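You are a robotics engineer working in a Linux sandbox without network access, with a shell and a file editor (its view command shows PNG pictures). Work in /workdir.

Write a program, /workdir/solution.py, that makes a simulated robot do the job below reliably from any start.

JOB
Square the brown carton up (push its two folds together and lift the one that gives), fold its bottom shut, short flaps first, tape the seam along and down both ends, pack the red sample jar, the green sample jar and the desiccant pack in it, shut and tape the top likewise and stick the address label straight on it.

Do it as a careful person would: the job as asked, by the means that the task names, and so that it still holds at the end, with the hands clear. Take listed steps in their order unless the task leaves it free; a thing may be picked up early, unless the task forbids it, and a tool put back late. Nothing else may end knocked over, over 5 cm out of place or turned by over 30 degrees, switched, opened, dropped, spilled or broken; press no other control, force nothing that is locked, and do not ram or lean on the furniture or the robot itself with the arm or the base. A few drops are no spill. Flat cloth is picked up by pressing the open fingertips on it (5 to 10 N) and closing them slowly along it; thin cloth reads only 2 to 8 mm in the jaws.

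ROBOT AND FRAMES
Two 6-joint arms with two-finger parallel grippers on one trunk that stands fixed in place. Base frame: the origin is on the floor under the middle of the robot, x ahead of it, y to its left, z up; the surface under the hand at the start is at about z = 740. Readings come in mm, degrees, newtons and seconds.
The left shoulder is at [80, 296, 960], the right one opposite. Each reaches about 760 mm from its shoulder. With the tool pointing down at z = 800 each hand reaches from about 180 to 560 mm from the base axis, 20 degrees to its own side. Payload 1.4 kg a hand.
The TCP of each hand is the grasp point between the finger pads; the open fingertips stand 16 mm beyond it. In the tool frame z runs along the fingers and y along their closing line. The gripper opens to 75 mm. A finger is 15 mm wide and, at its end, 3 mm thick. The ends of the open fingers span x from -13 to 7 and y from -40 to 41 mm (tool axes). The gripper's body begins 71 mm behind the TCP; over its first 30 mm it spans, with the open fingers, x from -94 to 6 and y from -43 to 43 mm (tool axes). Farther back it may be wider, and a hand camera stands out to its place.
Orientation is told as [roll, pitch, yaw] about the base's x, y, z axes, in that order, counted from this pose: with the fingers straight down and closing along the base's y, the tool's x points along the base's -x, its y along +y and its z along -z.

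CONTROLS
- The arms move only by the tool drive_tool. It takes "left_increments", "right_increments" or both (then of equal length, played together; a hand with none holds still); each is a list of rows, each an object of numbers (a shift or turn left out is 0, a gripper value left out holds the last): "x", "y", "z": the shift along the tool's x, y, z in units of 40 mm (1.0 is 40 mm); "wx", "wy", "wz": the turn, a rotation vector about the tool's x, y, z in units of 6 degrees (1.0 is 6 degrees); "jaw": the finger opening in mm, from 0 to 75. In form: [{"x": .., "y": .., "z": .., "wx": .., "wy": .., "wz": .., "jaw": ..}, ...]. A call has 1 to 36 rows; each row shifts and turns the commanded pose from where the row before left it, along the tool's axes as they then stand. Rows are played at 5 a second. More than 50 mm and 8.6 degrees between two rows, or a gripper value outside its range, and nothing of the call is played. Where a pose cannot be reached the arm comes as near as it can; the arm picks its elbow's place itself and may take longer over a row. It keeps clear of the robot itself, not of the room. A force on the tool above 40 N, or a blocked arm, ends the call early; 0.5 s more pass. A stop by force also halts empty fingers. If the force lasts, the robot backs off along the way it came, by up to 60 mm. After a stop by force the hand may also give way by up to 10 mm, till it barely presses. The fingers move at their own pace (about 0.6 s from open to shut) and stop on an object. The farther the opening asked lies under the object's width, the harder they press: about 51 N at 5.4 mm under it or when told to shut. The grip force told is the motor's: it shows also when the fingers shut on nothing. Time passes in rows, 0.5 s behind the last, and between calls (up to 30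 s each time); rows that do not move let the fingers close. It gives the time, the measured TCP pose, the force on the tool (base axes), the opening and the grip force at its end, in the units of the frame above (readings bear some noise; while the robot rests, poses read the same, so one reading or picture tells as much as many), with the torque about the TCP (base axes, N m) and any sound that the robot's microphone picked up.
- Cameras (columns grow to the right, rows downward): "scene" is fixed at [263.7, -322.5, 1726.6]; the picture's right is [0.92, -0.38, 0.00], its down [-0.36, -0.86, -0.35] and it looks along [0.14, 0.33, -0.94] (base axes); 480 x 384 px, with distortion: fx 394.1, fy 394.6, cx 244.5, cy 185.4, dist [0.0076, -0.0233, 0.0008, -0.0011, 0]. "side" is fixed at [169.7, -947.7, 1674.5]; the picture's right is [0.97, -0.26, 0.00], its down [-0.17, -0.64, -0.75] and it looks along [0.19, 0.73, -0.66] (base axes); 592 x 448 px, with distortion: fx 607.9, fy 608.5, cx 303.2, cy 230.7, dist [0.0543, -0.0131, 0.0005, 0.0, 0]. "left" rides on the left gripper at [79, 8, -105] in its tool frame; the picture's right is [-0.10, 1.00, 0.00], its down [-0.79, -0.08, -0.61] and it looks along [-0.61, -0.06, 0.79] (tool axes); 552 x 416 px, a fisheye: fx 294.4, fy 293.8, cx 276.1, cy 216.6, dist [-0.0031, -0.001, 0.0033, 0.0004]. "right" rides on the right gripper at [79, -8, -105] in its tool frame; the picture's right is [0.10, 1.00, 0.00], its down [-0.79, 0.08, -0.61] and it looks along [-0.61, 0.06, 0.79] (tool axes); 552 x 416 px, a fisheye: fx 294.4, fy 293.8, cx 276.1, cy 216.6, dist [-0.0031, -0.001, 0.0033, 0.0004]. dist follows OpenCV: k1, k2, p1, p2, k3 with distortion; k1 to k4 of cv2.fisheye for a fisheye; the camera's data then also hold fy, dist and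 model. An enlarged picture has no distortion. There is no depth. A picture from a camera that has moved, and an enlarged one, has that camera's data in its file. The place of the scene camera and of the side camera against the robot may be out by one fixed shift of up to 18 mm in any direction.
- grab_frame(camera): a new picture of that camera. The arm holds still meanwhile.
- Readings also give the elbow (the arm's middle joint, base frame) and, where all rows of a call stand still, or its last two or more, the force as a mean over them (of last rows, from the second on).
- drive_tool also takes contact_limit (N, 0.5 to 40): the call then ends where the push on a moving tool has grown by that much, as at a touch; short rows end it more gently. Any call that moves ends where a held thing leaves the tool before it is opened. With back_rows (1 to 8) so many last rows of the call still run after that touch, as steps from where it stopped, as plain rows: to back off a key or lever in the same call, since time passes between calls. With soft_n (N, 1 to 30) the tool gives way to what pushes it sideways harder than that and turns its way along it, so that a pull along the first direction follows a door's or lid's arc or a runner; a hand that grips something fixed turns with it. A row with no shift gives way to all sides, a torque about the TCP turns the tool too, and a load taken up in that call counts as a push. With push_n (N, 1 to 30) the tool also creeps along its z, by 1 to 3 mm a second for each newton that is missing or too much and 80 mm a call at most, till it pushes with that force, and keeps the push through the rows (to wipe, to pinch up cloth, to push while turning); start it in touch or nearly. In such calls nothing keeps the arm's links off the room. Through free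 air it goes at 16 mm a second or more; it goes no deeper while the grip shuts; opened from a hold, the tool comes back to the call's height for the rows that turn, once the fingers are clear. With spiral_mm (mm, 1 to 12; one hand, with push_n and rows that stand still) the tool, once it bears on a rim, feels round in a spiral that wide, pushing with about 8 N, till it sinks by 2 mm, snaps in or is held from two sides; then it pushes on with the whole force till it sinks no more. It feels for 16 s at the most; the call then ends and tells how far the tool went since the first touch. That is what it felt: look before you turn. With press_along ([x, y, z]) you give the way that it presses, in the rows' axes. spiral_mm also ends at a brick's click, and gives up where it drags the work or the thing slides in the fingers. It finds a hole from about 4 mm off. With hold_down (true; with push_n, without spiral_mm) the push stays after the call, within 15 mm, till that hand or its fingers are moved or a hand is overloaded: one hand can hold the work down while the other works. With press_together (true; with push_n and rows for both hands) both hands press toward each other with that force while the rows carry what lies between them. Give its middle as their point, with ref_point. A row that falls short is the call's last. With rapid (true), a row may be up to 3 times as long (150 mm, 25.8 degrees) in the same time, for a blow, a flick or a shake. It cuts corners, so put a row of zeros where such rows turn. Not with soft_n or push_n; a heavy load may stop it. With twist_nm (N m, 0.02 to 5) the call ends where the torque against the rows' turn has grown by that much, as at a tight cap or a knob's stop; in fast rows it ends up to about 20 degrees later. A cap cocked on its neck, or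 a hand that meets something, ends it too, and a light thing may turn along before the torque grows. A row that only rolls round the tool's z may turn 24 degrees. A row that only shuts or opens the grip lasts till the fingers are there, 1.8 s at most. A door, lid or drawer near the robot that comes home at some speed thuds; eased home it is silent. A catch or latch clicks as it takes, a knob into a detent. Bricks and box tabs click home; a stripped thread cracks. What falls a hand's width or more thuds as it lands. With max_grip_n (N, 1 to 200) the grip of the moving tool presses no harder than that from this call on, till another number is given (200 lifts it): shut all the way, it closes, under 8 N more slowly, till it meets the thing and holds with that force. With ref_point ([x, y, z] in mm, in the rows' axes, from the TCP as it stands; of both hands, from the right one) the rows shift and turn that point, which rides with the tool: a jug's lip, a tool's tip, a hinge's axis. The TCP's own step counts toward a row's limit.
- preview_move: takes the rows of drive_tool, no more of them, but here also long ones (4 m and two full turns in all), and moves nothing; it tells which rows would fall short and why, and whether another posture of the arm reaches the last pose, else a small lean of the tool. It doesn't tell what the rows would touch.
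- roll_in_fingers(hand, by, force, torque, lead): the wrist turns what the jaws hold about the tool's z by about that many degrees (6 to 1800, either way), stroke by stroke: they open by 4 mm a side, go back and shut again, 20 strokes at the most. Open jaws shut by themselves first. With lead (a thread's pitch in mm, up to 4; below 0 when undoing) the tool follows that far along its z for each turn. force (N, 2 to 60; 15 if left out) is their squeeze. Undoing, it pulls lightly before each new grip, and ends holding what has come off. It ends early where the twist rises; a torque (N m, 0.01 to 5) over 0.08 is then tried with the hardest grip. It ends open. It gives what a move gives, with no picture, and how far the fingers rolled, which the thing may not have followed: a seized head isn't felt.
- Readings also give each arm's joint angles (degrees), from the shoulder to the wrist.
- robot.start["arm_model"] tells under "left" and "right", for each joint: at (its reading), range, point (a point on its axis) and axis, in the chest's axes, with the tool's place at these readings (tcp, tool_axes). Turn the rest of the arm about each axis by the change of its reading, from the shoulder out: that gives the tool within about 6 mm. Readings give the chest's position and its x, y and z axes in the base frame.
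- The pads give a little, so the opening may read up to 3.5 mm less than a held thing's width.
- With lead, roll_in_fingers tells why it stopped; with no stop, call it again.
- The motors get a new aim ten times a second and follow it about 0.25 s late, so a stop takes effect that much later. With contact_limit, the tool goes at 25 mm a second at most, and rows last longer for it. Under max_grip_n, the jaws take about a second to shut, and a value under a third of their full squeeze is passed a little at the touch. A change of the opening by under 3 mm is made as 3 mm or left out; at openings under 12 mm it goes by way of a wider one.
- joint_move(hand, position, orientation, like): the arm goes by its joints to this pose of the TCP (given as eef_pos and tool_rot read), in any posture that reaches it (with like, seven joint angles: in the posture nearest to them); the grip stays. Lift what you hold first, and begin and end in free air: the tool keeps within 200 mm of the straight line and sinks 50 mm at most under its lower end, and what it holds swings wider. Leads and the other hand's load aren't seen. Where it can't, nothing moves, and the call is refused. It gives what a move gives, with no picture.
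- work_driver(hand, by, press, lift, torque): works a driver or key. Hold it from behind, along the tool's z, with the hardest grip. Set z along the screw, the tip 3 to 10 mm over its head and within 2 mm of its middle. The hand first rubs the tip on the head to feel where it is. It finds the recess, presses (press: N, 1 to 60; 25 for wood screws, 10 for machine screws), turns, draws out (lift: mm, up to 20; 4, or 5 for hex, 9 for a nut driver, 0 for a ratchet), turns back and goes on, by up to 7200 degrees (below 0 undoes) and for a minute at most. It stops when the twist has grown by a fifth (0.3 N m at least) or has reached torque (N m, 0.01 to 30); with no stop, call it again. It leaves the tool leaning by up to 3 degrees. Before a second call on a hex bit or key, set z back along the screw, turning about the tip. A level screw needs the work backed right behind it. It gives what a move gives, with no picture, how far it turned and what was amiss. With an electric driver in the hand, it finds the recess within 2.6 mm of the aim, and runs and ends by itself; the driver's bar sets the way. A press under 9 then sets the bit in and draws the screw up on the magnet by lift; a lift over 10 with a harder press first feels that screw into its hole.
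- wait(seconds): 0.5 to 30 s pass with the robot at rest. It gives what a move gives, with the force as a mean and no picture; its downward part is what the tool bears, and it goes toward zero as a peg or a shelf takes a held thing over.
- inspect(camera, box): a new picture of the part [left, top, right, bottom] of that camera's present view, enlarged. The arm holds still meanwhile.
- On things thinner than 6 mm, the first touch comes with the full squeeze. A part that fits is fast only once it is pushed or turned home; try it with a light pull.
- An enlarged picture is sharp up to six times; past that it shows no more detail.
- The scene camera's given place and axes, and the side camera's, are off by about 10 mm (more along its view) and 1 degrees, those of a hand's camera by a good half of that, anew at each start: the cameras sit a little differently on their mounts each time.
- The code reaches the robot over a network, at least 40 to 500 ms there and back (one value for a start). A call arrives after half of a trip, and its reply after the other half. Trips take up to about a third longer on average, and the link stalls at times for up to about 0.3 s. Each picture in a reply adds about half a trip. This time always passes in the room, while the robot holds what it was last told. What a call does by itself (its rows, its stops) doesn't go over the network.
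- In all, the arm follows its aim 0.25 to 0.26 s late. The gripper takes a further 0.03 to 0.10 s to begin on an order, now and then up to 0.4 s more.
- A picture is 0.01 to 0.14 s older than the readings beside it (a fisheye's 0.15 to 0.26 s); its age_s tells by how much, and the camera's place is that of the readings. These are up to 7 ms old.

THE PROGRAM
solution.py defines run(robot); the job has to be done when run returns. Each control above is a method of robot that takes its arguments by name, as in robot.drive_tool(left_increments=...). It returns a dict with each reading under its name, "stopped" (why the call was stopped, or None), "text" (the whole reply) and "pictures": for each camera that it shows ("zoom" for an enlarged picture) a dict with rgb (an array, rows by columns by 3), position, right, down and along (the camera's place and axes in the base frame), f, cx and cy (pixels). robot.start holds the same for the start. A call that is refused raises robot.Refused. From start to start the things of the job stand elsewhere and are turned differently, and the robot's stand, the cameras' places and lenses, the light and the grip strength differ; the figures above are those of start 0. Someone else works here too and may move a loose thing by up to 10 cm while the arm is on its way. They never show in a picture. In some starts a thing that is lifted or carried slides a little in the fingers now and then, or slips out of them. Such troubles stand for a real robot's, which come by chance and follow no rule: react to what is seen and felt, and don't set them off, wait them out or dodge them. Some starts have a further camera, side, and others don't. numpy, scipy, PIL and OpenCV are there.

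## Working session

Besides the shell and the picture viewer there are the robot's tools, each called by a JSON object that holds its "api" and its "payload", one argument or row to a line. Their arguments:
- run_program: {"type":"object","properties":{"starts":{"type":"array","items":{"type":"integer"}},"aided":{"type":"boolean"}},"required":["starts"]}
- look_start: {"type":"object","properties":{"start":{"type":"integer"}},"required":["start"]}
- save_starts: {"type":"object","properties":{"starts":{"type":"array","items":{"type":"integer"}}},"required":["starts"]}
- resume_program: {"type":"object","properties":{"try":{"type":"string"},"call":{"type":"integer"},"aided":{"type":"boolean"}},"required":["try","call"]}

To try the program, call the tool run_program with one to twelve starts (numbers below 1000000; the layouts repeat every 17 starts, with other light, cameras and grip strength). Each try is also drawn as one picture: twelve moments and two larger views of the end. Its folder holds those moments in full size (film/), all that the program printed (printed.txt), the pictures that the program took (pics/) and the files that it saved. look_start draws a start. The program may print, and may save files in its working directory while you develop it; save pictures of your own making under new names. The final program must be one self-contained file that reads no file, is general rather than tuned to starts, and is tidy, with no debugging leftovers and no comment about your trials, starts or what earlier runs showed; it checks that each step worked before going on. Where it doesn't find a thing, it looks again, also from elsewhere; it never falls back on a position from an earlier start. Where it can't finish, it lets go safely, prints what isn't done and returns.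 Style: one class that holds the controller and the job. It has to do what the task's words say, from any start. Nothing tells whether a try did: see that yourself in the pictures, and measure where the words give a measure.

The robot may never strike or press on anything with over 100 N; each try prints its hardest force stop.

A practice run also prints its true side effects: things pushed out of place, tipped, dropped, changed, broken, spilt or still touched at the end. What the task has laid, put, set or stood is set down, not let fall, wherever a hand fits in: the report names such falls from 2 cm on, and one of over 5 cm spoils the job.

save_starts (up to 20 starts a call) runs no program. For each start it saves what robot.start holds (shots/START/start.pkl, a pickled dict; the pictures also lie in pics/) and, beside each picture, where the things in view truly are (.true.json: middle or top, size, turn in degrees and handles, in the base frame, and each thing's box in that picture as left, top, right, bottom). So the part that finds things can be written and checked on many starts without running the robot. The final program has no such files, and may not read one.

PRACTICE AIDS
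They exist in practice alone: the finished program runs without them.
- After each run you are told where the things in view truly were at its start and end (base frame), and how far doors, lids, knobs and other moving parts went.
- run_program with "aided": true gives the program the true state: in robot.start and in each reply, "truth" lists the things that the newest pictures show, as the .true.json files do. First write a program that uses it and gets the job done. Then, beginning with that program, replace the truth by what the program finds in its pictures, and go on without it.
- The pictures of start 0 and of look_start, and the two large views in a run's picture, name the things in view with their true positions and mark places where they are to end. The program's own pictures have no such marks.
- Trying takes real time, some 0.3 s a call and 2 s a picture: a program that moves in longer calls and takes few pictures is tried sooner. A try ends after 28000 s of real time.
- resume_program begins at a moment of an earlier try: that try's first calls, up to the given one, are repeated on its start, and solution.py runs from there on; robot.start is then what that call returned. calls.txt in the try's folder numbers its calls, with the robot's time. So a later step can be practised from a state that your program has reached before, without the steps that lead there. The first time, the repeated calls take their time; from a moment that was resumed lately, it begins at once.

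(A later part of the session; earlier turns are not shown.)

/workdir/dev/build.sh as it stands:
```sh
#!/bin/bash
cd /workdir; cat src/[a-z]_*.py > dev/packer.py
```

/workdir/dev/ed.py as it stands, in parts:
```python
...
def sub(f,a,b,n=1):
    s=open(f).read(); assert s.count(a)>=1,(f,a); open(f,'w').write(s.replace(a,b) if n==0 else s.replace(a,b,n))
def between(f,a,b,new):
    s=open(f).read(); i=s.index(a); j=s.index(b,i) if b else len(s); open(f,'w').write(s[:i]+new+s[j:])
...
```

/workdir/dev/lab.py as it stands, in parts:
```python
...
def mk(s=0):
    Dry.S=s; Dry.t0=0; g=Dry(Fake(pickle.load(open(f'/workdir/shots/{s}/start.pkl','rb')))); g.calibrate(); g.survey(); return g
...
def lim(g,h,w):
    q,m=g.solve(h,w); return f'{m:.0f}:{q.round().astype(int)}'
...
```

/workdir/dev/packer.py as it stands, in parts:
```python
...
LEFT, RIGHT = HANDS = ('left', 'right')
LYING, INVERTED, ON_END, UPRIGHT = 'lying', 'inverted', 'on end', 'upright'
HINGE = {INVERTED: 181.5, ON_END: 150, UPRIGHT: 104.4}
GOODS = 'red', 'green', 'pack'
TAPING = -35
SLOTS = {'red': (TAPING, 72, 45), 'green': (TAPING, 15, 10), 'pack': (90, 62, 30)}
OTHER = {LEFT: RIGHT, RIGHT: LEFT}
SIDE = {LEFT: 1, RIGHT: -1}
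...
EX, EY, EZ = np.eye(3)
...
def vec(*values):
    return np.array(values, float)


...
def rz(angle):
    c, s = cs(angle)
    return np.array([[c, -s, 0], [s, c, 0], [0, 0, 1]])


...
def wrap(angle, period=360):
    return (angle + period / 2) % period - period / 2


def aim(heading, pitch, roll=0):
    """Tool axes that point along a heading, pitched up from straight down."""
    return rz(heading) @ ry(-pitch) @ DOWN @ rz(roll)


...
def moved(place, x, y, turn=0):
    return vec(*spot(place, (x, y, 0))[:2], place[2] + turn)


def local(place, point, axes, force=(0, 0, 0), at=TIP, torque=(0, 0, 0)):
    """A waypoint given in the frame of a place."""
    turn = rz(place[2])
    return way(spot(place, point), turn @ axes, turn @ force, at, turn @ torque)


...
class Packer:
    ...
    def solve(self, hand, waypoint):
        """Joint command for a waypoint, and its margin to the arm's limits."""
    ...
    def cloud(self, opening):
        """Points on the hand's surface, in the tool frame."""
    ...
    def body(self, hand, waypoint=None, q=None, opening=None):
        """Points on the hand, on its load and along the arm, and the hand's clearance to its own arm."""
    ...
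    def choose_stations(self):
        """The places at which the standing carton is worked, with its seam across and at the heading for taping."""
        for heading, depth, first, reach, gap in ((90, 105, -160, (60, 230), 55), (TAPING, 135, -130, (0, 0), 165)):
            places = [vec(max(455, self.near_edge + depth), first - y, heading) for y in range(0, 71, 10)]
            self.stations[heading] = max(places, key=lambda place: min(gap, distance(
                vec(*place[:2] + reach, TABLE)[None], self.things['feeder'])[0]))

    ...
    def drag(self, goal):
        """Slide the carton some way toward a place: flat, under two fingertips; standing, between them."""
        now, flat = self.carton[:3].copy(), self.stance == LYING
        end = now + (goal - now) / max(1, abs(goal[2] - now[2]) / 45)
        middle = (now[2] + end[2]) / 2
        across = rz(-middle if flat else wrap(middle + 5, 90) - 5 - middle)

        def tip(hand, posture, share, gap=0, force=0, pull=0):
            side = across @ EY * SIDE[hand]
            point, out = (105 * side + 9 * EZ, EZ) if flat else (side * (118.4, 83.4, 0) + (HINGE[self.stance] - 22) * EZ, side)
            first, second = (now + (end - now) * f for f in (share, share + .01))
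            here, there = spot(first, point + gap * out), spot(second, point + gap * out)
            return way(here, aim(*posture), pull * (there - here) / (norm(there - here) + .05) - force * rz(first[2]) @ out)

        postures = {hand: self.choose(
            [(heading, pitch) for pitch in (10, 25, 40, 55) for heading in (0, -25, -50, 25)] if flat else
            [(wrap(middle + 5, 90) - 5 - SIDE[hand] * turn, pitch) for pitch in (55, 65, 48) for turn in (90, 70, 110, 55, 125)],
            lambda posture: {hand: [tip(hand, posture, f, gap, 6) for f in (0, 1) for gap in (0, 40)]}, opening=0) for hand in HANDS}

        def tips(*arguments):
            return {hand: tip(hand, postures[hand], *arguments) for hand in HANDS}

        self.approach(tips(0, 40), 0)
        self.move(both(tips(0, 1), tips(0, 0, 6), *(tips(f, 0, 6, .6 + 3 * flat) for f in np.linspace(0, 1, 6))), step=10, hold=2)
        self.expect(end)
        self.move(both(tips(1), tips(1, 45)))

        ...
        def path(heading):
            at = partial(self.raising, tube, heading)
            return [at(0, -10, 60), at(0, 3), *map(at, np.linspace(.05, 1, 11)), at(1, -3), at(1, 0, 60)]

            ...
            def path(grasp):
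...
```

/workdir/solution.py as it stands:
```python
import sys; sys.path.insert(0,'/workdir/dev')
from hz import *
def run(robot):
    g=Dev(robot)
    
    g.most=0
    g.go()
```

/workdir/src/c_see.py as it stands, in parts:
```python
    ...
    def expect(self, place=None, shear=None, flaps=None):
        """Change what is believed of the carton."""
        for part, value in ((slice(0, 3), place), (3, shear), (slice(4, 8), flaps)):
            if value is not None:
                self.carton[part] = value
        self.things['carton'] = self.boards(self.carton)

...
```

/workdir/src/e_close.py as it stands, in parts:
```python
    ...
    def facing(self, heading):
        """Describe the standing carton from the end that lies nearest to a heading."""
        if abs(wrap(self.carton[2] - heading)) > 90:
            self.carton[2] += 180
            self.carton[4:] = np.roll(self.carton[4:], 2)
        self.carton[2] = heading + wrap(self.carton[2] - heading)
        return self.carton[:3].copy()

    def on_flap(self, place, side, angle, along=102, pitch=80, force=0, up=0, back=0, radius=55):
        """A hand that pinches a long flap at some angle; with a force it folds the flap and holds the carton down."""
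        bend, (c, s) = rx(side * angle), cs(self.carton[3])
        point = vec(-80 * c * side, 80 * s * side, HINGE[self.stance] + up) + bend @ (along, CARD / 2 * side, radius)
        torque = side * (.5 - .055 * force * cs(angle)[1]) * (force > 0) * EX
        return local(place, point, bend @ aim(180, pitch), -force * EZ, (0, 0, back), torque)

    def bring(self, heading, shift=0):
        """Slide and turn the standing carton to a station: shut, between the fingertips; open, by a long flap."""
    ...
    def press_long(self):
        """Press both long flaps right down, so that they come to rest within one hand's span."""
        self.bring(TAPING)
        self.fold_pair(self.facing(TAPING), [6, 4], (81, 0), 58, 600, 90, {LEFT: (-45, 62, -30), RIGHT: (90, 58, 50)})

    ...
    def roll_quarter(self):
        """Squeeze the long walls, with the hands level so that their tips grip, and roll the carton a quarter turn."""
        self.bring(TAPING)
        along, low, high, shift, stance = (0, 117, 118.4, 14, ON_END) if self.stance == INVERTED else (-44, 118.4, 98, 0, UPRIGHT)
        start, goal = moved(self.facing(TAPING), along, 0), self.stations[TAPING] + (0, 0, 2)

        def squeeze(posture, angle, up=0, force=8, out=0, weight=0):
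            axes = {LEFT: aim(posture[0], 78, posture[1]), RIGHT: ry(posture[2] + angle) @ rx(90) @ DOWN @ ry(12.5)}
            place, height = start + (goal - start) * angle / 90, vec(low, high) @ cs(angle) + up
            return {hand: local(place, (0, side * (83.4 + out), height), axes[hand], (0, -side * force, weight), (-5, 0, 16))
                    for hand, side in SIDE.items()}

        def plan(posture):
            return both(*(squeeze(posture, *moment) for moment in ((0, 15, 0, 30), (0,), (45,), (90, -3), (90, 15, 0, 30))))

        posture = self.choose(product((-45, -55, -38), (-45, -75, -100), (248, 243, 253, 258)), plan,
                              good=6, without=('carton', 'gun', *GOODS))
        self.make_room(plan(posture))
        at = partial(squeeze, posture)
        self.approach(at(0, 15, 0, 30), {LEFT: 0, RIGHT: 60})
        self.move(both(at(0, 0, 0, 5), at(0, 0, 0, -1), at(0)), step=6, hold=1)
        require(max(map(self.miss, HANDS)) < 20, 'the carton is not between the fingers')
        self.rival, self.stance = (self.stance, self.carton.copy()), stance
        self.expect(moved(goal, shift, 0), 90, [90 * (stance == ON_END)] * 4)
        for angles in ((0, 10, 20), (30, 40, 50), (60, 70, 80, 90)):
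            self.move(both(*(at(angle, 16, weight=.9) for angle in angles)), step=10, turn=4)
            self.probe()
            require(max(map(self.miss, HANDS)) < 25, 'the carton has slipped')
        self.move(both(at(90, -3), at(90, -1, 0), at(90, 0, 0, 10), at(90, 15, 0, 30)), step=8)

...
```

```bash
cd /workdir; cat dev/hz.py; cat dev/dry.py
```

```text
"practice harness around packer.Packer: logs, saved states, truth"
import pickle, builtins, copy, sys, traceback, time, os, warnings
import numpy as np
from packer import *
warnings.simplefilter('ignore'); np.set_printoptions(precision=1,suppress=True,linewidth=220)
def log(*a):
    with open('log.txt','a') as f: builtins.print(*a,file=f)
class Halt(BaseException): pass
def shot(run,n):
    n,p,t=pickle.load(open(f'/workdir/runs/{run}/shot_{n}.pkl','rb')); p['rgb']=cv2.imdecode(p.pop('png'),1); return Packer.develop(p,p['name'],p['joints'])
class Link:
    def __init__(s,robot): s.r=robot; s.start=robot.start; s.Refused=robot.Refused; s.n=0; s.truth={}; s.seen=[]; s.absorb(robot.start); s.t=0
    def absorb(s,r):
        if r.get('truth'): s.seen=[t['name'] for t in r['truth']]; s.truth.update({t['name'].replace('brown carton ','').replace('brown ',''):t|{'n':s.n} for t in r['truth']})
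    def __getattr__(s,k):
        def f(**a):
            r=getattr(s.r,k)(**a); s.n+=1; s.absorb(r); s.t=r.get('time_s',s.t); x=r.get('text','')
            if 'out of reach' in x: log(f'#{s.n} SHORT',' | '.join(l for l in x.split('\n') if 'out of reach' in l)[:400])
            if r.get('stopped'): log(f'#{s.n} STOP',r['stopped'][:150])
            for w in('sound','heard','microphone'):
                if w in x.lower(): log(f'#{s.n} SOUND',[l for l in x.split('\n') if w in l.lower()][0][:120]); break
            return r
        return f
class Dev(Packer):
    def __init__(g,robot): super().__init__(Link(robot)); g.shots=[]
    def mark(g,name,quiet=False):
        d={k:v for k,v in g.__dict__.items() if k not in('robot','shots','clouds','loud','cameras','until','most')}; d['held']=d['held'] and (*d['held'][:2],None); d['reading']={k:v for k,v in g.reading.items() if k!='pictures'}
        pickle.dump((d,g.robot.n,g.robot.truth),open(f'at_{name}.pkl','wb')); quiet or log(f'== {name} call {g.robot.n} t={g.robot.t}')
    def resume(g,run,name):
        d,g.robot.n,g.robot.truth=pickle.load(open(f'/workdir/runs/{run}/at_{name}.pkl','rb')); g.__dict__.update(d); old=g.__dict__.pop('shut',None)
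        if old is not None:
            g.taped={INVERTED}|({UPRIGHT} if name=='tape2' else set()); g.tries[UPRIGHT,'press_long']=1; g.gun_home=vec(347,-570,10)
            if name=='tape2': g.expect(flaps=[90]*4)
        if type(g.robot.r).__name__=='Fake': g.robot.r.adopt(g)
    def parked(g,n):
        g.command=dict(PARKED); g.resync_targets(); g.robot.n=n; g.reading=g.robot.start
    def shoot(g,*a,**k):
        p=super().shoot(*a,**k); pickle.dump((g.robot.n,{k:v for k,v in p.items() if k not in('light','warm','hues','evidence','rgb')}|{'png':cv2.imencode('.png',p['rgb'])[1]},copy.deepcopy(g.robot.truth)),open(f'shot_{g.robot.n}.pkl','wb')); return p
    def T(g,n): return g.robot.truth.get(n)
    def mine(g,x):
        "a true place in the program's frame"
        true,pl=g.gauge; return moved(pl,*((vec(*x[:2],TABLE)-spot(true,(0,0,0)))@rz(true[2]))[:2],x[2]-true[2])
    def calibrate(g):
        super().calibrate(); t=g.T('carton')
        if t: g.gauge=moved((*t['centre'][:2],t['yaw']),80,0,90),g.carton[:3].copy(); log('gauge',g.gauge[1]-g.gauge[0])
    def angs(g,tag='',fresh=True):
        if not g.robot.truth: return
        if fresh: g.robot.grab_frame(camera='scene')
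        o=[''.join(w[0] for w in n.split())+'='+str(round(t['now'])) for n,t in sorted(g.robot.truth.items()) if 'now' in t and t['n']>=g.robot.n-2*(not fresh) and n not in('back wall','left wall') and (abs(t['now'])>3.5)]
        a,b,c=g.T('left wall'),g.T('right wall'),g.T('carton'); m=''
        if a and b and hasattr(g,'gauge'): m=(vec(*a['centre'])+b['centre'])/2; m=f"{g.mine((*m[:2],c['yaw']))} z={m[2]:.0f} tilt={c['tilt']}"+'?'*(min(a['n'],b['n'],c['n'])<g.robot.n-2)
        log(f'#{g.robot.n}',tag,*o,m)
    def locate(g,*a,**k):
        try: super().locate(*a,**k)
        finally: g.angs(f'seen {g.carton.round().astype(int)} |',False); g.mark(str(g.robot.n),True)
    def measure(g,cams):
        pickle.dump((g.stance,g.carton.copy(),g.rival),open(f'prior_{g.robot.n}.pkl','wb')); super().measure(cams)
    def peek(g,cam='side',at=None,r=220):
        if type(g.robot.r).__name__=='Fake': return
        if cam in HANDS or at is None: g.robot.grab_frame(camera=cam); return
        cam=cam if cam in g.given else 'scene'; g.mount.setdefault(cam,np.zeros(6)); Packer.shoot(g,cam,vec(*at),r)
    def st(g,h,tag=''):
        p,R=g.pose(h); t=g.target[h]; log(f"#{g.robot.n} {tag} {h[0]} tip={g.point(h)} e={p-t[0]} er={rotvec(R@t[1].T)} F={vec(*g.reading[h+'_ft_force'])} w={g.width(h)}")
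    def steps(g,*names):
        try:
            for n in names:
                if callable(n): n(g); g.mark(n.__name__)
                else: getattr(g,n.split(':')[0].rstrip('2'))(*n.split(':')[1:]); g.mark(n.replace(':','_'))
        except Exception as e: log('FAILED',repr(e),[f'{f.name}:{f.lineno}' for f in traceback.extract_tb(e.__traceback__)[1:]],'\n  ',traceback.extract_tb(e.__traceback__)[-1 if type(e)!=RuntimeError else max(-2,-len(traceback.extract_tb(e.__traceback__)))].line); g.mark('failed')
    until=None; most=99; troubles=0
    def next_step(g):
        s=super().next_step(); n=s.__name__ if s else 'done'; log(f'#{g.robot.n} t={g.robot.t:.0f} -> {n}')
        if g.until and g.until(g,n): raise Halt
        return s
    def go(g):
        import packer
        def pr(*a):
            e=sys.exc_info()[1]
            if e is None: return log(*a)
            log(f'#{g.robot.n} TROUBLE',str(e)[:140],' '.join(f'{f.name}:{f.lineno}' for f in traceback.extract_tb(e.__traceback__)[1:] if 'hz.py' not in f.filename)); g.troubles+=1; g.mark(f'trouble{g.robot.n}',True); g.snap()
            if g.troubles>g.most: raise Halt
        packer.print=pr
        try: g.work()
        except Halt: log('halted')
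        except Exception as e: log('CRASH',repr(e),[f'{f.name}:{f.lineno}' for f in traceback.extract_tb(e.__traceback__)[1:]])
        g.mark('end')
    def snap(g):
        if type(g.robot.r).__name__=='Fake': return
        g.peek('side',spot(g.carton,(0,0,100)) if g.carton is not None else None,330); g.angs('snap',False)
        for h in HANDS: g.st(h)
    def see_label(g,*a):
        p=super().see_label(*a); log('   label seen',p); return p
    def inspect_tape(g):
        import packer; a=packer.sample
        def f(im,px):
            v=a(im,px)
            if v.shape[1:]==(4,): log('   tape',(v@(-1,1,1,-1)*50).round().astype(int))
            return v
        packer.sample=f
        try: super().inspect_tape()
        finally: packer.sample=a
    loud=False
    def move(g,paths,**k):
        try: super().move(paths,**k)
        finally:
            if g.loud:
                f=sys._getframe(1); g.angs(f'{f.f_code.co_name}:{f.f_lineno}',g.loud>1) if g.loud>1 else 0
                for h in paths: g.st(h,f'{f.f_code.co_name}:{f.f_lineno}')
    def probe(g,at=None):
        if type(g.robot.r).__name__=='Fake': return
        f=sys._getframe(1); g.peek('side',spot(g.carton,(0,0,HINGE[g.stance]+40)) if at is None else at,getattr(g,'pr',230)); t=g.T('address label'); t and t['n']>=g.robot.n and len(g.taped)==2 and log('  label',g.mine((*t['centre'][:2],t['yaw'])),t['centre'][2],t.get('tilt'),t.get('size')); g.angs(f'probe {f.f_code.co_name}:{f.f_lineno}',False)
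        for h in HANDS:
            if norm(g.command[h]-PARKED[h])>1: g.st(h)
        if g.grasp is not None and len(g.load[RIGHT]):
            at=(ROLLER-g.grasp[0])@g.grasp[1]; o=spot(g.carton,(0,0,HINGE[g.stance]+CARD)); C=rz(g.carton[2]); mine=[(g.point(RIGHT,(p-g.grasp[0])@g.grasp[1])-o)@C for p in(ROLLER,vec(93.5,18.2,0),vec(0,0,0))]
            log('   roller,centre,handle',*mine,'z axis',g.pose(RIGHT)[1]@g.grasp[1].T@EZ@C)
            t,a,b,c=g.T('blue tape gun'),g.T('left wall'),g.T('right wall'),g.T('carton')
            if t and t['n']>=g.robot.n-1:
                m=(vec(*a['centre'])+b['centre'])/2; m[2]=o[2]; C=rz(-35+wrap(c['yaw']+35,180))
                log('   TRUE centre,handle',*[(vec(*x)-m)@C for x in(t['centre'],*t.get('handles',[]))],'tilt',t['tilt'],'yaw',t['yaw'],c['yaw'])
    def sight_gun(g,lifted):
        a=g.grasp
        try: super().sight_gun(lifted)
        finally: log('   sight',lifted,g.grasp[0],rotvec(g.grasp[1]@REVERSED[1].T),'was',a[0],rotvec(a[1]@REVERSED[1].T))
"python3 dry.py STARTS : runs solution.py on the kinematic stand-in, believing what is expected"
import sys,os,glob,json,importlib; sys.path[:0]=['/workdir/dev','/workdir']; os.makedirs('/tmp/dry',exist_ok=True); os.chdir('/tmp/dry')
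import hz,packer
from hz import *
from fake import Fake
def layout(s):
    l={}
    for f in glob.glob(f'/workdir/shots/{s}/**/*.true.json',recursive=True):
        d=json.load(open(f)); l.update({t['name']:t for t in(d if isinstance(d,list) else d['things'])})
    P=lambda n,d=0:vec(*l[n]['centre'][:2],wrap(l[n]['yaw']+d)); a,b=(vec(*l['brown carton '+n]['centre']) for n in('left wall','back wall')) if 'brown carton' not in l else (0,0)
    flat=moved(P('brown carton'),80,0,90) if 'brown carton' in l else moved((*a[:2],np.degrees(np.arctan2(*(a-b)[1::-1]))-90),0,-115)
    G=pickle.load(open('/workdir/dev/guns.pkl','rb'))
    return flat,dict(label=P('address label',90),red=P('red sample jar'),green=P('green sample jar'),pack=P('desiccant pack'),gun=G.get(s,vec(flat[0]-65,flat[1]-369,10)))
AP=int(os.environ.get('AP',12))
class Dry(Dev):
    S=0
    def calibrate(g):
        if os.environ.get('J'): J=np.random.default_rng(g.S+int(os.environ['J'])*77); g.offset={h:J.choice((-1,1),6)*J.uniform((.3,.3,.3,1.5,1.5,1.5),(2,2,2.5,4.2,4.2,4.2)) for h in HANDS}; g.resync()
        g.park(); g.carton=np.r_[layout(g.S)[0],2,0,0,0,0]; g.note_placard(g.carton); g.near_edge=float(os.environ.get('EDGE',[214,280,376,222,316,268,265,265,255,315,205,315,265,365,315,285,315][g.S]))
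    def survey(g):
        J=np.random.default_rng(g.S+int(os.environ.get('J',0))*100)
        for n,p in layout(g.S)[1].items(): g.note(n,p+(J.uniform(-1,1,3)*((40,40,20) if n=='gun' else (6,6,3)) if os.environ.get('J') else 0))
        g.surveyed()
    def shoot(g,n,*a): return {'name':n,'warm':0,'position':np.zeros(3)}
    def view(g,p): return p
    def find(g,name,camera,near=None): return g.place[name]
    def locate(g,*a,**k): g.park(); g.rival=None; g.expect()
    def glance(g,*a): pass
    def see_label(g,*a): return np.zeros(3)
    def next_step(g):
        s=Packer.next_step(g)
        if os.environ.get('V'): hz.log('->',s and s.__name__)
        return s
    def inspect_tape(g):
        g.cameras=[{'warm':0}]*3; a,b=packer.sample,packer.project; packer.project=lambda c,p:p; packer.sample=lambda im,p:np.tile([0,1,1,0],(len(p),1))
        Packer.inspect_tape(g); packer.sample,packer.project=a,b
    def angs(g,*a,**k): pass
    def st(g,*a): pass
    def mark(g,name,quiet=False):
        if name in('failed','end') or os.environ.get('V'): hz.log(f'== {name} call {g.robot.n} t={g.robot.t} cpu={time.process_time()-g.t0:.0f}')
    def move(g,paths,**k):
        def off(h,w): return norm(forward(h,g.solve(h,w)[0])[0]-forward(h,g.solve(h,(*w[:2],np.zeros(6)))[0])[0])
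        for h,p in paths.items():
            o=[off(h,w) for w in (p if isinstance(p,list) else [p])]; f=sys._getframe(1)
            if max(o)-off(h,g.target[h])>85 or o[-1]>102: hz.log('  OFFSET',f.f_code.co_name,f.f_lineno,h,round(off(h,g.target[h])),round(max(o)),round(o[-1]))
        P={h:[g.target[h]]+(p if isinstance(p,list) else [p]) for h,p in paths.items()}; worst={}; names=[n for n in g.things if n!='carton']; f=sys._getframe(1)
        for i in range(len(P[h])-1):
            for u in(.33,.67,1):
                W={h:(p[i][0]+(p[i+1][0]-p[i][0])*u,p[i][1]@turned(rotvec(p[i][1].T@p[i+1][1])*u),p[i][2]+(p[i+1][2]-p[i][2])*u) for h,p in P.items()}
                W={h:W.get(h,g.target[h]) for h in HANDS}; B={h:g.body(h,W[h]) for h in HANDS}; Q={h:g.solve(h,W[h])[0] for h in HANDS}; o=g.offset; g.offset={h:np.zeros(6) for h in HANDS}; C=[g.body(h,q=Q[h]) for h in HANDS]; g.offset=o
                for key,v in [('hla'[u]+'hla'[w],cdist(B[LEFT][u],B[RIGHT][w]).min(initial=999)-(0,0,45)[u]-(0,0,45)[w]-5) for u in range(3) for w in range(3)]+[('HLA'[u]+'HLA'[w],cdist(C[0][u],C[1][w]).min()-(7,-5,66)[u]-(7,-5,66)[w]) for u in(0,2) for w in(0,2)]+[(h[0]+':'+n,v) for h in paths for n,v in zip(['self']+names,g.gaps(B[h],[g.things[n] for n in names])[1:])]+[(h[0]+':reach',g.solve(h,W[h])[1]) for h in paths]: worst[key]=min(worst.get(key,99),round(v))
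        worst={k:v for k,v in worst.items() if v<5 and not(f.f_code.co_name in('carry','set_down','take_gun','lay_gun','take_label') and k[2:] in(f.f_locals.get('name','gun' if 'gun' in f.f_code.co_name else 'feeder'),))}
        if worst: hz.log('  tight',f.f_code.co_name,f.f_lineno,worst)
        Packer.move(g,paths,**k)
    def point(g,h,at=TIP): t=g.target[h]; return t[0]+t[1]@at
    def miss(g,h): return 0
    def width(g,h): return g.fakew
    def pinch_card(g,h): g.grip(h,0)
    def carry(g,*a): g.fakew=48; hz.log(' carry',a[0],a[1][0]+str(a[2]),*a[3:5] if os.environ.get('V') else [a[4][:2].round()]); super().carry(*a)
    def take_gun(g,gr): g.fakew=22; super().take_gun(gr)
    def shift_gun(g,p): hz.log(' gun',g.place['gun'],p); super().shift_gun(p)
    def probe(g,*a): pass
    def sight_gun(g,l): pass
    def drag(g,p): hz.log(' drag',g.carton[:3],p); super().drag(p)
    def grip(g,h,w,**k): super().grip(h,w,**k)
if __name__=='__main__':
    hz.Dev=Dry; hz.log=lambda *a:print(*a); import solution
    for s in(range(17) if sys.argv[1]=='all' else map(int,sys.argv[1].split(','))):
        print('-- start',s,flush=True); Dry.S=s; Dry.t0=time.process_time(); solution.run(Fake(pickle.load(open(f'/workdir/shots/{s}/start.pkl','rb'))))
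```

```bash
cd /workdir; cat > /tmp/rq.py <<'E'
import sys; sys.path.insert(0,'/workdir/dev')
from lab import *
g=mk(0)
def sq(start,goal,low,high,base,tilt,angle,up=0,force=8,out=0,weight=0):
    axes=ry(base+angle)@rx(90)@DOWN@ry(tilt)
    place,height=start+(goal-start)*angle/90, vec(low,high)@cs(angle)+up
    return local(place,(0,-(83.4+out),height),axes,(0,force,weight),(-5,0,16))
for sx,sy in ((455,-130),(455,-200),(513,-130),(513,-200)):
  for hd in (-35,-25,-15,-45):
    st=vec(sx,sy,-35)
    for along,low,high in ((0,117,118.4),(-44,118.4,98)):
        start=moved(st,along,0); goal=vec(sx,sy,hd+2)
        row=[]
        for base in (238,248,258,268,278):
            m=[g.solve(RIGHT,sq(start,goal,low,high,base,12.5,*mo))[1] for mo in ((0,15,0,30),(0,),(45,),(90,-3),(90,15,0,30),(90,0,0,12))]
            row.append(' '.join(f'{v:3.0f}' for v in m))
        print(sx,sy,hd,along,' | '.join(row))
E
python3 /tmp/rq.py
```

```text
455 -130 -35 0   6   0  21   9   5   7 |   9   9  18   6   3   5 |  13  15  16   5   1   3 |  17  18  13  -6  -1  -4 |  19  21  11 -31 -73 -39
455 -130 -35 -44  -3 -13  20   9   5   7 |  -0  -2  20   6   3   5 |   3   6  17   5   1   3 |   7   9  15  -9  -1  -7 |  10  12  12 -33 -74 -41
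455 -130 -25 0   6   0  15   2   7   5 |   9   9  13   0  -6   4 |  13  15  11  -1 -19 -10 |  17  18   9 -28 -32 -30 |  19  21   7 -56 -44 -48
455 -130 -25 -44  -3 -13  17   2   7   5 |  -0  -2  14   0  -3   4 |   3   6  12  -1 -17  -8 |   7   9  10 -27 -30 -28 |  10  12   8 -55 -43 -48
455 -130 -15 0   6   0  10 -14 -25 -19 |   9   9   9 -25 -33 -28 |  13  15   7 -36 -40 -37 |  17  18   5 -46 -47 -46 |  19  21   3 -54 -54 -54
455 -130 -15 -44  -3 -13  12 -12 -23 -16 |  -0  -2  10 -24 -31 -27 |   3   6   8 -35 -39 -36 |   7   9   6 -45 -46 -45 |  10  12   4 -54 -53 -54
455 -130 -45 0   6   0  20   7  14  12 |   9   9  23   0  11   3 |  13  15  21  -9  -3  -8 |  17  18  18 -20 -19 -21 |  19  21  16 -31 -35 -33
455 -130 -45 -44  -3 -13  15   2  14   6 |  -0  -2  17  -4   6  -2 |   3   6  19 -13  -7 -12 |   7   9  20 -23 -23 -24 |  10  12  17 -33 -38 -35
455 -200 -35 0  15  14   9   2   5   6 |  14  16   8   1  -7   5 |  13  14   6  -3 -18 -10 |  12  13   4 -25 -28 -26 |  11  11   3 -45 -37 -40
455 -200 -35 -44   5   4  10   2   8   6 |   9   7   8   1  -4   6 |  13  11   6  -1 -15  -8 |  12  15   5 -23 -26 -24 |  11  12   3 -44 -36 -39
455 -200 -25 0  15  14   7 -12 -22 -16 |  14  16   6 -21 -28 -24 |  13  14   5 -30 -35 -32 |  12  13   4 -39 -41 -39 |  11  11   4 -46 -46 -46
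455 -200 -25 -44   5   4   7 -10 -19 -13 |   9   7   6 -20 -26 -22 |  13  11   5 -29 -33 -30 |  12  15   4 -38 -39 -38 |  11  12   3 -46 -45 -45
455 -200 -15 0  15  14   7 -35 -41 -37 |  14  16   7 -42 -48 -44 |  13  14   7 -49 -54 -51 |  12  13  -1 -56 -60 -58 |  11  11 -11 -63 -66 -64
455 -200 -15 -44   5   4   6 -33 -39 -35 |   9   7   6 -41 -46 -43 |  13  11   6 -49 -54 -51 |  12  15   6 -58 -62 -60 |  11  12  -3 -68 -69 -68
455 -200 -45 0  15  14  14   7   5   6 |  14  16  12   5   3   4 |  13  14   9   3   1   1 |  12  13   7  -9  -2  -2 |  11  11   5 -42 -121 -58
455 -200 -45 -44   5   4  15   7   5   6 |   9   7  12   5   3   4 |  13  11  10   3   1   1 |  12  15   8 -12  -1  -5 |  11  12   6 -44 -122 -59
513 -130 -35 0  18  10  22  10   7   9 |  22  18  20   8   5   7 |  26  24  18   7   3   5 |  25  28  15   4   2   4 |  22  25  12 -15 -27 -18
513 -130 -35 -44  10   2  24  10   7   9 |  13   9  22   8   5   7 |  16  16  19   7   3   5 |  19  21  16   1   2   2 |  23  25  14 -17 -29 -20
513 -130 -25 0  18  10  17   3   5   5 |  22  18  15   1  -6   3 |  26  24  13  -2 -26  -9 |  25  28  10 -39 -47 -44 |  22  25   8 -96 -65 -75
513 -130 -25 -44  10   2  18   3   5   5 |  13   9  16   1  -3   3 |  16  16  14  -2 -24  -7 |  19  21  12 -38 -46 -44 |  23  25   9 -95 -65 -76
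513 -130 -15 0  18  10  12 -30 -45 -36 |  22  18  10 -48 -56 -51 |  26  24   8 -57 -62 -59 |  25  28   6 -66 -68 -67 |  22  25   4 -75 -74 -74
513 -130 -15 -44  10   2  13 -28 -44 -35 |  13   9  11 -46 -54 -49 |  16  16   9 -55 -60 -57 |  19  21   7 -64 -66 -64 |  23  25   5 -73 -72 -72
513 -130 -45 0  18  10  29  16  17  19 |  22  18  26   9  15  11 |  26  24  23   1   5   2 |  25  28  20  -8  -7  -8 |  22  25  18 -17 -20 -19
513 -130 -45 -44  10   2  28  12  17  14 |  13   9  28   6  12   8 |  16  16  25  -2   1  -1 |  19  21  22 -10 -10 -11 |  23  25  19 -19 -22 -21
513 -200 -35 0  19  22  12   3   5   5 |  18  20  10   1   0   3 |  16  18   8  -2 -19  -1 |  15  16   6 -28 -39 -35 |  13  14   4 -102 -56 -66
513 -200 -35 -44  15  14  13   3   5   5 |  19  19  11   1   3   3 |  18  20   9  -2 -17   1 |  16  18   7 -27 -37 -34 |  14  16   5 -102 -56 -66
513 -200 -25 0  19  22   8 -17 -30 -23 |  18  20   7 -32 -41 -36 |  16  18   5 -48 -53 -50 |  15  16   4 -65 -66 -66 |  13  14   3 -74 -74 -73
513 -200 -25 -44  15  14   9 -15 -28 -21 |  19  19   7 -31 -40 -35 |  18  20   6 -49 -53 -51 |  16  18   4 -63 -66 -64 |  14  16   3 -72 -72 -71
513 -200 -15 0  19  22   6 -54 -58 -55 |  18  20   6 -58 -62 -59 |  16  18   5 -63 -66 -63 |  15  16   2 -67 -69 -68 |  13  14 -12 -72 -73 -72
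513 -200 -15 -44  15  14   7 -52 -56 -53 |  19  19   6 -56 -60 -57 |  18  20   5 -61 -64 -61 |  16  18   4 -65 -67 -66 |  14  16  -2 -70 -71 -70
513 -200 -45 0  19  22  17  11   7   9 |  18  20  15   8   5   7 |  16  18  13   7   3   5 |  15  16  11  -1   2  -1 |  13  14   8 -20 -33 -23
513 -200 -45 -44  15  14  18  11   7   9 |  19  19  16   8   5   7 |  18  20  14   7   3   5 |  16  18  12  -4   1  -3 |  14  16   9 -22 -35 -25
```

```bash
cd /workdir; cat > /tmp/rq.py <<'E'
import sys; sys.path.insert(0,'/workdir/dev')
from lab import *
g=mk(0)
def sq(start,goal,low,high,base,tilt,angle,up=0,force=8,out=0,weight=0):
    axes=ry(base+angle)@rx(90)@DOWN@ry(12.5+(tilt-12.5)*(angle/90)**2)
    place,height=start+(goal-start)*angle/90, vec(low,high)@cs(angle)+up
    return local(place,(0,-(83.4+out),height),axes,(0,force,weight),(-5,0,16))
A=ry(248)@rx(90)@DOWN@ry(12.5); print(A.round(2)); A=ry(338)@rx(90)@DOWN@ry(12.5); print(A.round(2))
for sx,sy in ((455,-130),(455,-200),(513,-200)):
  for hd,tilt in ((-35,12.5),(-35,20),(-35,28),(-40,20),(-30,25)):
    st=vec(sx,sy,-35)
    for along,low,high in ((-44,118.4,98),):
        start=moved(st,along,0); goal=vec(sx,sy,hd+2)
        row=[]
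        for base in (238,248,258,268,278):
            m=[g.solve(RIGHT,sq(start,goal,low,high,base,tilt,*mo))[1] for mo in ((0,15,0,30),(0,),(45,),(70,16),(90,-3),(90,15,0,30))]
            row.append(' '.join(f'{v:3.0f}' for v in m))
        print(sx,sy,hd,tilt,' | '.join(row))
for mo in ((0,15,0,30),(0,),(45,),(70,16),(90,-3),(90,15,0,30)): print(lim(g,RIGHT,sq(moved(vec(455,-130,-35),-44,0),vec(455,-130,-33),118.4,98,248,12.5,*mo)))
E
python3 /tmp/rq.py
```

```text
[[ 0.4 -0.9  0.1]
 [-0.2  0.   1. ]
 [-0.9 -0.4 -0.2]]
[[-0.9 -0.4 -0.2]
 [-0.2  0.   1. ]
 [-0.4  0.9 -0.1]]
455 -130 -35 12.5  -3 -13  20  15   9   5 |  -0  -2  20  12   6   3 |   3   6  17   9   5   1 |   7   9  15   7  -9  -1 |  10  12  12   6 -33 -74
455 -130 -35 20  -3 -13  22  15   7   9 |  -0  -2  20  12   4   6 |   3   6  17   9   0   5 |   7   9  14   6  -5 -21 |  10  12  11   3 -99 -48
455 -130 -35 28  -3 -13  24  15   9  14 |  -0  -2  21  12   5   9 |   3   6  17   8   2  -9 |   7   9  14   4 -27 -29 |  10  12  11   0 -57 -46
455 -130 -40 20  -3 -13  19  19  11   9 |  -0  -2  22  15   7   5 |   3   6  20  11   4   2 |   7   9  17   8  -2  -1 |  10  12  14   6 -50 -105
455 -130 -30 25  -3 -13  21  12   8  13 |  -0  -2  18   9   5  -2 |   3   6  15   6 -10 -18 |   7   9  12   3 -33 -33 |  10  12   9  -1 -54 -47
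455 -200 -35 12.5   5   4  10   5   2   8 |   9   7   8   3   1  -4 |  13  11   6   2  -1 -15 |  12  15   5   0 -23 -26 |  11  12   3  -2 -44 -36
455 -200 -35 20   5   4  11   8   7   3 |   9   7   9   6   2  -9 |  13  11   7   4 -14 -21 |  12  15   5   3 -30 -31 |  11  12   4 -12 -45 -41
455 -200 -35 28   5   4  12  11   8  -2 |   9   7  10   9  -7 -14 |  13  11   8   7 -22 -26 |  12  15   6  -3 -37 -37 |  11  12   5 -18 -51 -47
455 -200 -40 20   5   4  13   9   5  11 |   9   7  11   6   3   4 |  13  11   9   4   1 -11 |  12  15   6   2 -23 -25 |  11  12   4  -0 -46 -38
455 -200 -30 25   5   4  10  10  -3 -11 |   9   7   9   9 -16 -22 |  13  11   7   1 -29 -32 |  12  15   6 -12 -42 -42 |  11  12   5 -25 -53 -51
513 -200 -35 12.5  15  14  13   7   3   5 |  19  19  11   5   1   3 |  18  20   9   3  -2 -17 |  16  18   7   1 -27 -37 |  14  16   5  -1 -102 -56
513 -200 -35 20  15  14  14   9   5   3 |  19  19  12   6   2 -13 |  18  20   9   4 -21 -30 |  16  18   7   2 -46 -46 |  14  16   5  -9 -70 -61
513 -200 -35 28  15  14  15  11   3  -8 |  19  19  13   9 -16 -24 |  18  20  10   6 -39 -41 |  16  18   8  -4 -62 -61 |  14  16   5 -24 -76 -75
513 -200 -40 20  15  14  16  11   6   9 |  19  19  14   8   3   7 |  18  20  11   6  -1 -12 |  16  18   9   3 -31 -36 |  14  16   7  -0 -109 -57
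513 -200 -30 25  15  14  13  10 -11 -20 |  19  19  10   8 -31 -37 |  18  20   8   0 -52 -57 |  16  18   6 -17 -63 -66 |  14  16   4 -35 -74 -74
-0:[ -7   9 175 -75  35 -40]
-2:[  3  21 170 -90  40 -35]
20:[ -8  10 151 -44  22  -6]
12:[-11  21 142 -40  15  13]
6:[-13  43 135 -57  11  35]
3:[-19  35 131  -9   5   1]
```

```bash
cd /workdir; cat > /tmp/rq.py <<'E'
import sys; sys.path.insert(0,'/workdir/dev')
from lab import *
g=mk(0)
def sq(start,goal,low,high,base,tilt,angle,up=0,force=8,out=0,weight=0):
    axes=ry(base+angle)@rx(90)@DOWN@ry(12.5+(tilt-12.5)*(angle/90))
    place,height=start+(goal-start)*angle/90, vec(low,high)@cs(angle)+up
    return local(place,(0,-(83.4+out),height),axes,(0,force,weight),(-5,0,16))
MO=((0,15,0,30),(0,),(45,16),(70,16),(90,-3),(90,15,0,30))
def best(start,goal,low,high,tilt):
    return max((min(g.solve(RIGHT,sq(start,goal,low,high,base,tilt,*mo))[1] for mo in MO),base) for base in (233,238,243,248,253,258))
S=((455,-130),(455,-165),(455,-200),(513,-130),(513,-200))
print('first')
for tilt in (12.5,18):
 for d in ((0,0,2),(30,0,-5),(30,0,-10),(45,0,-8),(45,20,-8),(45,-20,-8),(60,0,-10)):
    print(tilt,d,*['%3.0f@%d'%best(vec(*s,-35),vec(*s,-35)+d,117,118.4,tilt) for s in S])
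print('second')
for tilt in (12.5,18):
 for d,e in (((0,0,0),(0,0,2)),((30,0,-8),(20,0,-5)),((45,0,-8),(20,0,-5)),((45,0,-8),(30,0,-8)),((45,-20,-8),(20,0,-5)),((45,-20,-8),(10,10,-5)),((45,-20,-8),(25,0,-3))):
    print(tilt,d,e,*['%3.0f@%d'%best(moved(vec(*s,-35)+d,-30,0),vec(*s,-35)+e,118.4,98,tilt) for s in S])
E
python3 /tmp/rq.py; python3 - <<'E'
import sys; sys.path.insert(0,'/workdir/dev')
from lab import *
for s in range(17):
    g=mk(s); print(s,g.stations[TAPING],g.stations[90],g.things['placard'][0].round(), g.place['label'].round())
E
```

```text
first
12.5 (0, 0, 2)   4@243   4@238   3@233   7@238   4@233
12.5 (30, 0, -5)   9@248   7@238   6@233  13@243   7@233
12.5 (30, 0, -10)   5@243  11@243   8@233  14@243  11@233
12.5 (45, 0, -8)   7@248   9@243   7@233  16@248  10@233
12.5 (45, 20, -8)   5@243  11@243  10@233  14@248  13@233
12.5 (45, -20, -8)   9@248   8@238   6@233  14@243   8@233
12.5 (60, 0, -10)   6@248  11@248  10@233  16@248  13@233
18 (0, 0, 2)   5@248   4@238   6@233   8@238   5@233
18 (30, 0, -5)   7@248   8@238   7@233  10@243   9@233
18 (30, 0, -10)  10@253   8@243   9@233  14@243  11@233
18 (45, 0, -8)   9@248   8@238   9@233  14@243  10@233
18 (45, 20, -8)  11@253  10@243  10@233  15@248  12@233
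18 (45, -20, -8)   8@248   8@238   8@233  11@243   9@233
18 (60, 0, -10)  11@253  10@243  10@233  15@248  12@233
second
12.5 (0, 0, 0) (0, 0, 2)   2@248   3@243   3@233   6@243   4@233
12.5 (30, 0, -8) (20, 0, -5)  -0@253   3@253   3@248  10@253   6@238
12.5 (45, 0, -8) (20, 0, -5)   1@253   3@253   4@243  11@253   6@238
12.5 (45, 0, -8) (30, 0, -8)  -0@248   5@253   4@243  10@248   8@238
12.5 (45, -20, -8) (20, 0, -5)   1@253   4@248   4@238  11@248   7@233
12.5 (45, -20, -8) (10, 10, -5)   1@248   5@248   4@238  11@248   7@233
12.5 (45, -20, -8) (25, 0, -3)   4@253   3@248   4@238  10@248   6@233
18 (0, 0, 0) (0, 0, 2)   3@253   3@243   6@233   6@243   5@233
18 (30, 0, -8) (20, 0, -5)   3@258   3@253   3@248   7@248   7@238
18 (45, 0, -8) (20, 0, -5)   4@258   3@253   4@243   9@248   7@238
18 (45, 0, -8) (30, 0, -8)   5@258   4@253   5@248  11@253   8@238
18 (45, -20, -8) (20, 0, -5)   4@253   5@248   4@243   9@248   8@233
18 (45, -20, -8) (10, 10, -5)   5@258   5@248   5@243  10@248   8@233
18 (45, -20, -8) (25, 0, -3)   4@253   5@248   4@238   8@243   8@233
0 [ 455. -130.  -35.] [ 455. -160.   90.] [[ 817. -105.  852.]] [527. 190.   0.]
1 [ 455. -130.  -35.] [ 455. -210.   90.] [[ 872. -105.  852.]] [571. 132.  11.]
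2 [ 511. -130.  -35.] [ 481. -160.   90.] [[ 876. -105.  852.]] [703.  62. -33.]
3 [ 455. -130.  -35.] [ 455. -230.   90.] [[ 817. -105.  852.]] [514. 126. -22.]
4 [ 455. -130.  -35.] [ 455. -200.   90.] [[ 868. -105.  852.]] [614. 110.  14.]
5 [ 455. -130.  -35.] [ 455. -200.   90.] [[ 817. -105.  852.]] [577. 140.   0.]
6 [ 455. -130.  -35.] [ 455. -210.   90.] [[ 895. -105.  852.]] [574. 134.   2.]
7 [ 455. -160.  -35.] [ 455. -230.   90.] [[ 817. -105.  852.]] [577.  40.   0.]
8 [ 455. -130.  -35.] [ 455. -190.   90.] [[ 817. -105.  852.]] [598. 135.  28.]
9 [ 455. -130.  -35.] [ 455. -230.   90.] [[ 849. -105.  852.]] [582.  83.  16.]
10 [ 455. -130.  -35.] [ 455. -170.   90.] [[ 817. -105.  852.]] [459. 185.  -7.]
11 [ 455. -130.  -35.] [ 455. -160.   90.] [[ 864. -105.  852.]] [627. 140.   0.]
12 [ 455. -140.  -35.] [ 455. -230.   90.] [[ 895. -105.  852.]] [569.  68. -19.]
13 [ 500. -160.  -35.] [ 470. -230.   90.] [[ 864. -105.  852.]] [627.  40.   0.]
14 [ 455. -130.  -35.] [ 455. -160.   90.] [[ 844. -105.  852.]] [673. 240.  -7.]
15 [ 455. -130.  -35.] [ 455. -160.   90.] [[ 817. -105.  852.]] [538. 218.  -1.]
16 [ 455. -130.  -35.] [ 455. -200.   90.] [[ 864. -105.  852.]] [627.  90.   0.]
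```

```bash
cd /workdir; sed -i '/^S=/,$d' /tmp/rq.py; cat >> /tmp/rq.py <<'E'
S=((455,-130),(455,-160),(511,-130),(500,-160))
for R in ((540,-150,-43),(540,-170,-43),(530,-160,-41),(540,-150,-40),(550,-160,-43),(540,-130,-40)):
    R=vec(*R)
    print(R,'first',*['%3.0f@%d'%best(vec(*s,-35),moved(R,-14,0),117,118.4,12.5) for s in S], end=' | ')
    for e in ((22,0,-5),(25,15,-3),(30,0,-8)): print(e,*['%3.0f@%d'%best(moved(R,-44,0),vec(*s,-35)+e,118.4,98,12.5) for s in S],end=' | ')
    print()
E
python3 /tmp/rq.py
```

```text
[ 540. -150.  -43.] first  10@253  12@248  14@243  15@243 | (22, 0, -5)   6@248   5@248   8@253   7@253 | (25, 15, -3)   6@248   6@248   8@253   7@253 | (30, 0, -8)   3@243   6@248   7@253   8@253 | 
[ 540. -170.  -43.] first  10@253  11@248  12@243  13@238 | (22, 0, -5)   6@248   5@248  10@253   7@248 | (25, 15, -3)   7@248   6@248  10@253   7@248 | (30, 0, -8)   4@243   7@248   7@248  10@253 | 
[ 530. -160.  -41.] first   9@248  11@243  11@243  12@238 | (22, 0, -5)   6@248   5@248  10@253   7@248 | (25, 15, -3)   7@248   6@248  10@253   7@248 | (30, 0, -8)   4@243   7@248   7@253  10@253 | 
[ 540. -150.  -40.] first  10@253  11@243  11@243  12@238 | (22, 0, -5)   6@248   6@243  11@253   7@248 | (25, 15, -3)   7@248   6@243  11@253   8@248 | (30, 0, -8)   4@243   8@248   9@248  10@253 | 
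[ 550. -160.  -43.] first  11@253  12@248  14@243  14@243 | (22, 0, -5)   6@248   5@243  11@253   7@248 | (25, 15, -3)   7@248   6@248  11@253   8@248 | (30, 0, -8)   4@243   8@248   8@248  10@253 | 
[ 540. -130.  -40.] first  11@253  12@248  14@243  14@243 | (22, 0, -5)   6@248   5@248  10@253   7@248 | (25, 15, -3)   7@248   6@248  10@253   7@248 | (30, 0, -8)   4@243   7@248   7@248  10@253 | 
```

```bash
cd /workdir; python3 - <<'E'
import sys; sys.path.insert(0,'/workdir/dev')
from ed import *
sub(A,"TAPING = -35\n","TAPING, ROLLING = -35, -40\n")
sub(D,'''        """The places at which the standing carton is worked, with its seam across and at the heading for taping."""
''','''        """The places at which the standing carton is worked: with its seam across, for taping, and half turned over."""
        self.stations[ROLLING] = vec(540, -150, ROLLING)
''')
sub(D,'''        across = rz(-middle if flat else wrap(middle + 5, 90) - 5 - middle)
''','''        square = 0 if flat else middle if self.stance == ON_END else wrap(middle + 5, 90) - 5
''')
sub(D,"side = across @ EY * SIDE[hand]","side = rz(square - middle) @ EY * SIDE[hand]")
sub(D,"[(wrap(middle + 5, 90) - 5 - SIDE[hand] * turn, pitch)","[(square - SIDE[hand] * turn, pitch)")
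between(E,"        self.bring(TAPING)\n        along, low","        def squeeze",'''        heading, along, low, high, goal, shift, stance = {
            INVERTED: (TAPING, 0, 117, 118.4, moved(self.stations[ROLLING], -14, 0), 14, ON_END),
            ON_END: (ROLLING, -44, 118.4, 98, self.stations[TAPING] + (25, 15, -3), 0, UPRIGHT)}[self.stance]
        self.bring(heading)
        start = moved(self.facing(heading), along, 0)

''')
sub(E,"(248, 243, 253, 258)","(248, 243, 253, 238, 258)")
E
sed -n '/def roll_quarter/,/def probe/p' src/e_close.py | head -24; cat dev/ed.py; bash dev/build.sh
cat > /tmp/hh.py <<'E'
import sys; sys.path.insert(0,'/workdir/dev')
from lab import *
g=mk(0); g.stance=INVERTED; g.expect(g.stations[90],90,(0,85,0,85)); place=g.facing(90)
g.jaw={LEFT:0,RIGHT:75}
def near(a,b):
    A,B=g.body(LEFT,a),g.body(RIGHT,b); d=cdist(A[0],B[0]); i,j=np.unravel_index(d.argmin(),d.shape)
    return round(d.min()),g.cloud(g.jaw[LEFT])[i].round(),g.cloud(g.jaw[RIGHT])[j].round()
def wedge(height,pitch,y,force=0,hd=-90): return local(place,(0,y,HINGE[g.stance]+height),aim(hd,pitch),-force*EZ)
for ang,w in ((0,(60,8,45)),(0,(-28,4,55)),(20,(-28,4,55)),(35,(-28,4,55)),(37,(10,6,55)),(42,(55,10,50)),(50,(110,20,35))):
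    print(ang,w,near(g.on_flap(place,-1,ang),wedge(*w)))
E
python3 /tmp/hh.py
```

```text
    def roll_quarter(self):
        """Squeeze the long walls, with the hands level so that their tips grip, and roll the carton a quarter turn."""
        heading, along, low, high, goal, shift, stance = {
            INVERTED: (TAPING, 0, 117, 118.4, moved(self.stations[ROLLING], -14, 0), 14, ON_END),
            ON_END: (ROLLING, -44, 118.4, 98, self.stations[TAPING] + (25, 15, -3), 0, UPRIGHT)}[self.stance]
        self.bring(heading)
        start = moved(self.facing(heading), along, 0)

        def squeeze(posture, angle, up=0, force=8, out=0, weight=0):
            axes = {LEFT: aim(posture[0], 78, posture[1]), RIGHT: ry(posture[2] + angle) @ rx(90) @ DOWN @ ry(12.5)}
            place, height = start + (goal - start) * angle / 90, vec(low, high) @ cs(angle) + up
            return {hand: local(place, (0, side * (83.4 + out), height), axes[hand], (0, -side * force, weight), (-5, 0, 16))
                    for hand, side in SIDE.items()}

        def plan(posture):
            return both(*(squeeze(posture, *moment) for moment in ((0, 15, 0, 30), (0,), (45,), (90, -3), (90, 15, 0, 30))))

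        posture = self.choose(product((-45, -55, -38), (-45, -75, -100), (248, 243, 253, 238, 258)), plan,
                              good=6, without=('carton', 'gun', *GOODS))
        self.make_room(plan(posture))
        at = partial(squeeze, posture)
        self.approach(at(0, 15, 0, 30), {LEFT: 0, RIGHT: 60})
        self.move(both(at(0, 0, 0, 5), at(0, 0, 0, -1), at(0)), step=6, hold=1)
        require(max(map(self.miss, HANDS)) < 20, 'the carton is not between the fingers')
import os; os.chdir('/workdir')
def sub(f,a,b,n=1):
    s=open(f).read(); assert s.count(a)>=1,(f,a); open(f,'w').write(s.replace(a,b) if n==0 else s.replace(a,b,n))
def between(f,a,b,new):
    s=open(f).read(); i=s.index(a); j=s.index(b,i) if b else len(s); open(f,'w').write(s[:i]+new+s[j:])
A,B,C,D,E,F='src/a_head.py','src/b_arm.py','src/c_see.py','src/d_erect.py','src/e_close.py','src/f_fill.py'
G='src/g_label.py'
H='src/h_job.py'
0 (60, 8, 45) (62, array([-67., -25., -32.]), array([-100.,   62.,  -45.]))
0 (-28, 4, 55) (48, array([-8., -3., 16.]), array([-100.,   62.,  -58.]))
20 (-28, 4, 55) (31, array([-8., -3., 16.]), array([-100.,   62.,  -58.]))
35 (-28, 4, 55) (24, array([-8., -3., 16.]), array([-100.,   62.,  -58.]))
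37 (10, 6, 55) (37, array([-18.,   5.,   6.]), array([-100.,   62.,  -45.]))
42 (55, 10, 50) (59, array([-46.,  19., -18.]), array([-67.,  62., -32.]))
50 (110, 20, 35) (76, array([-100.,   25.,  -45.]), array([-14.,  56., -18.]))
```

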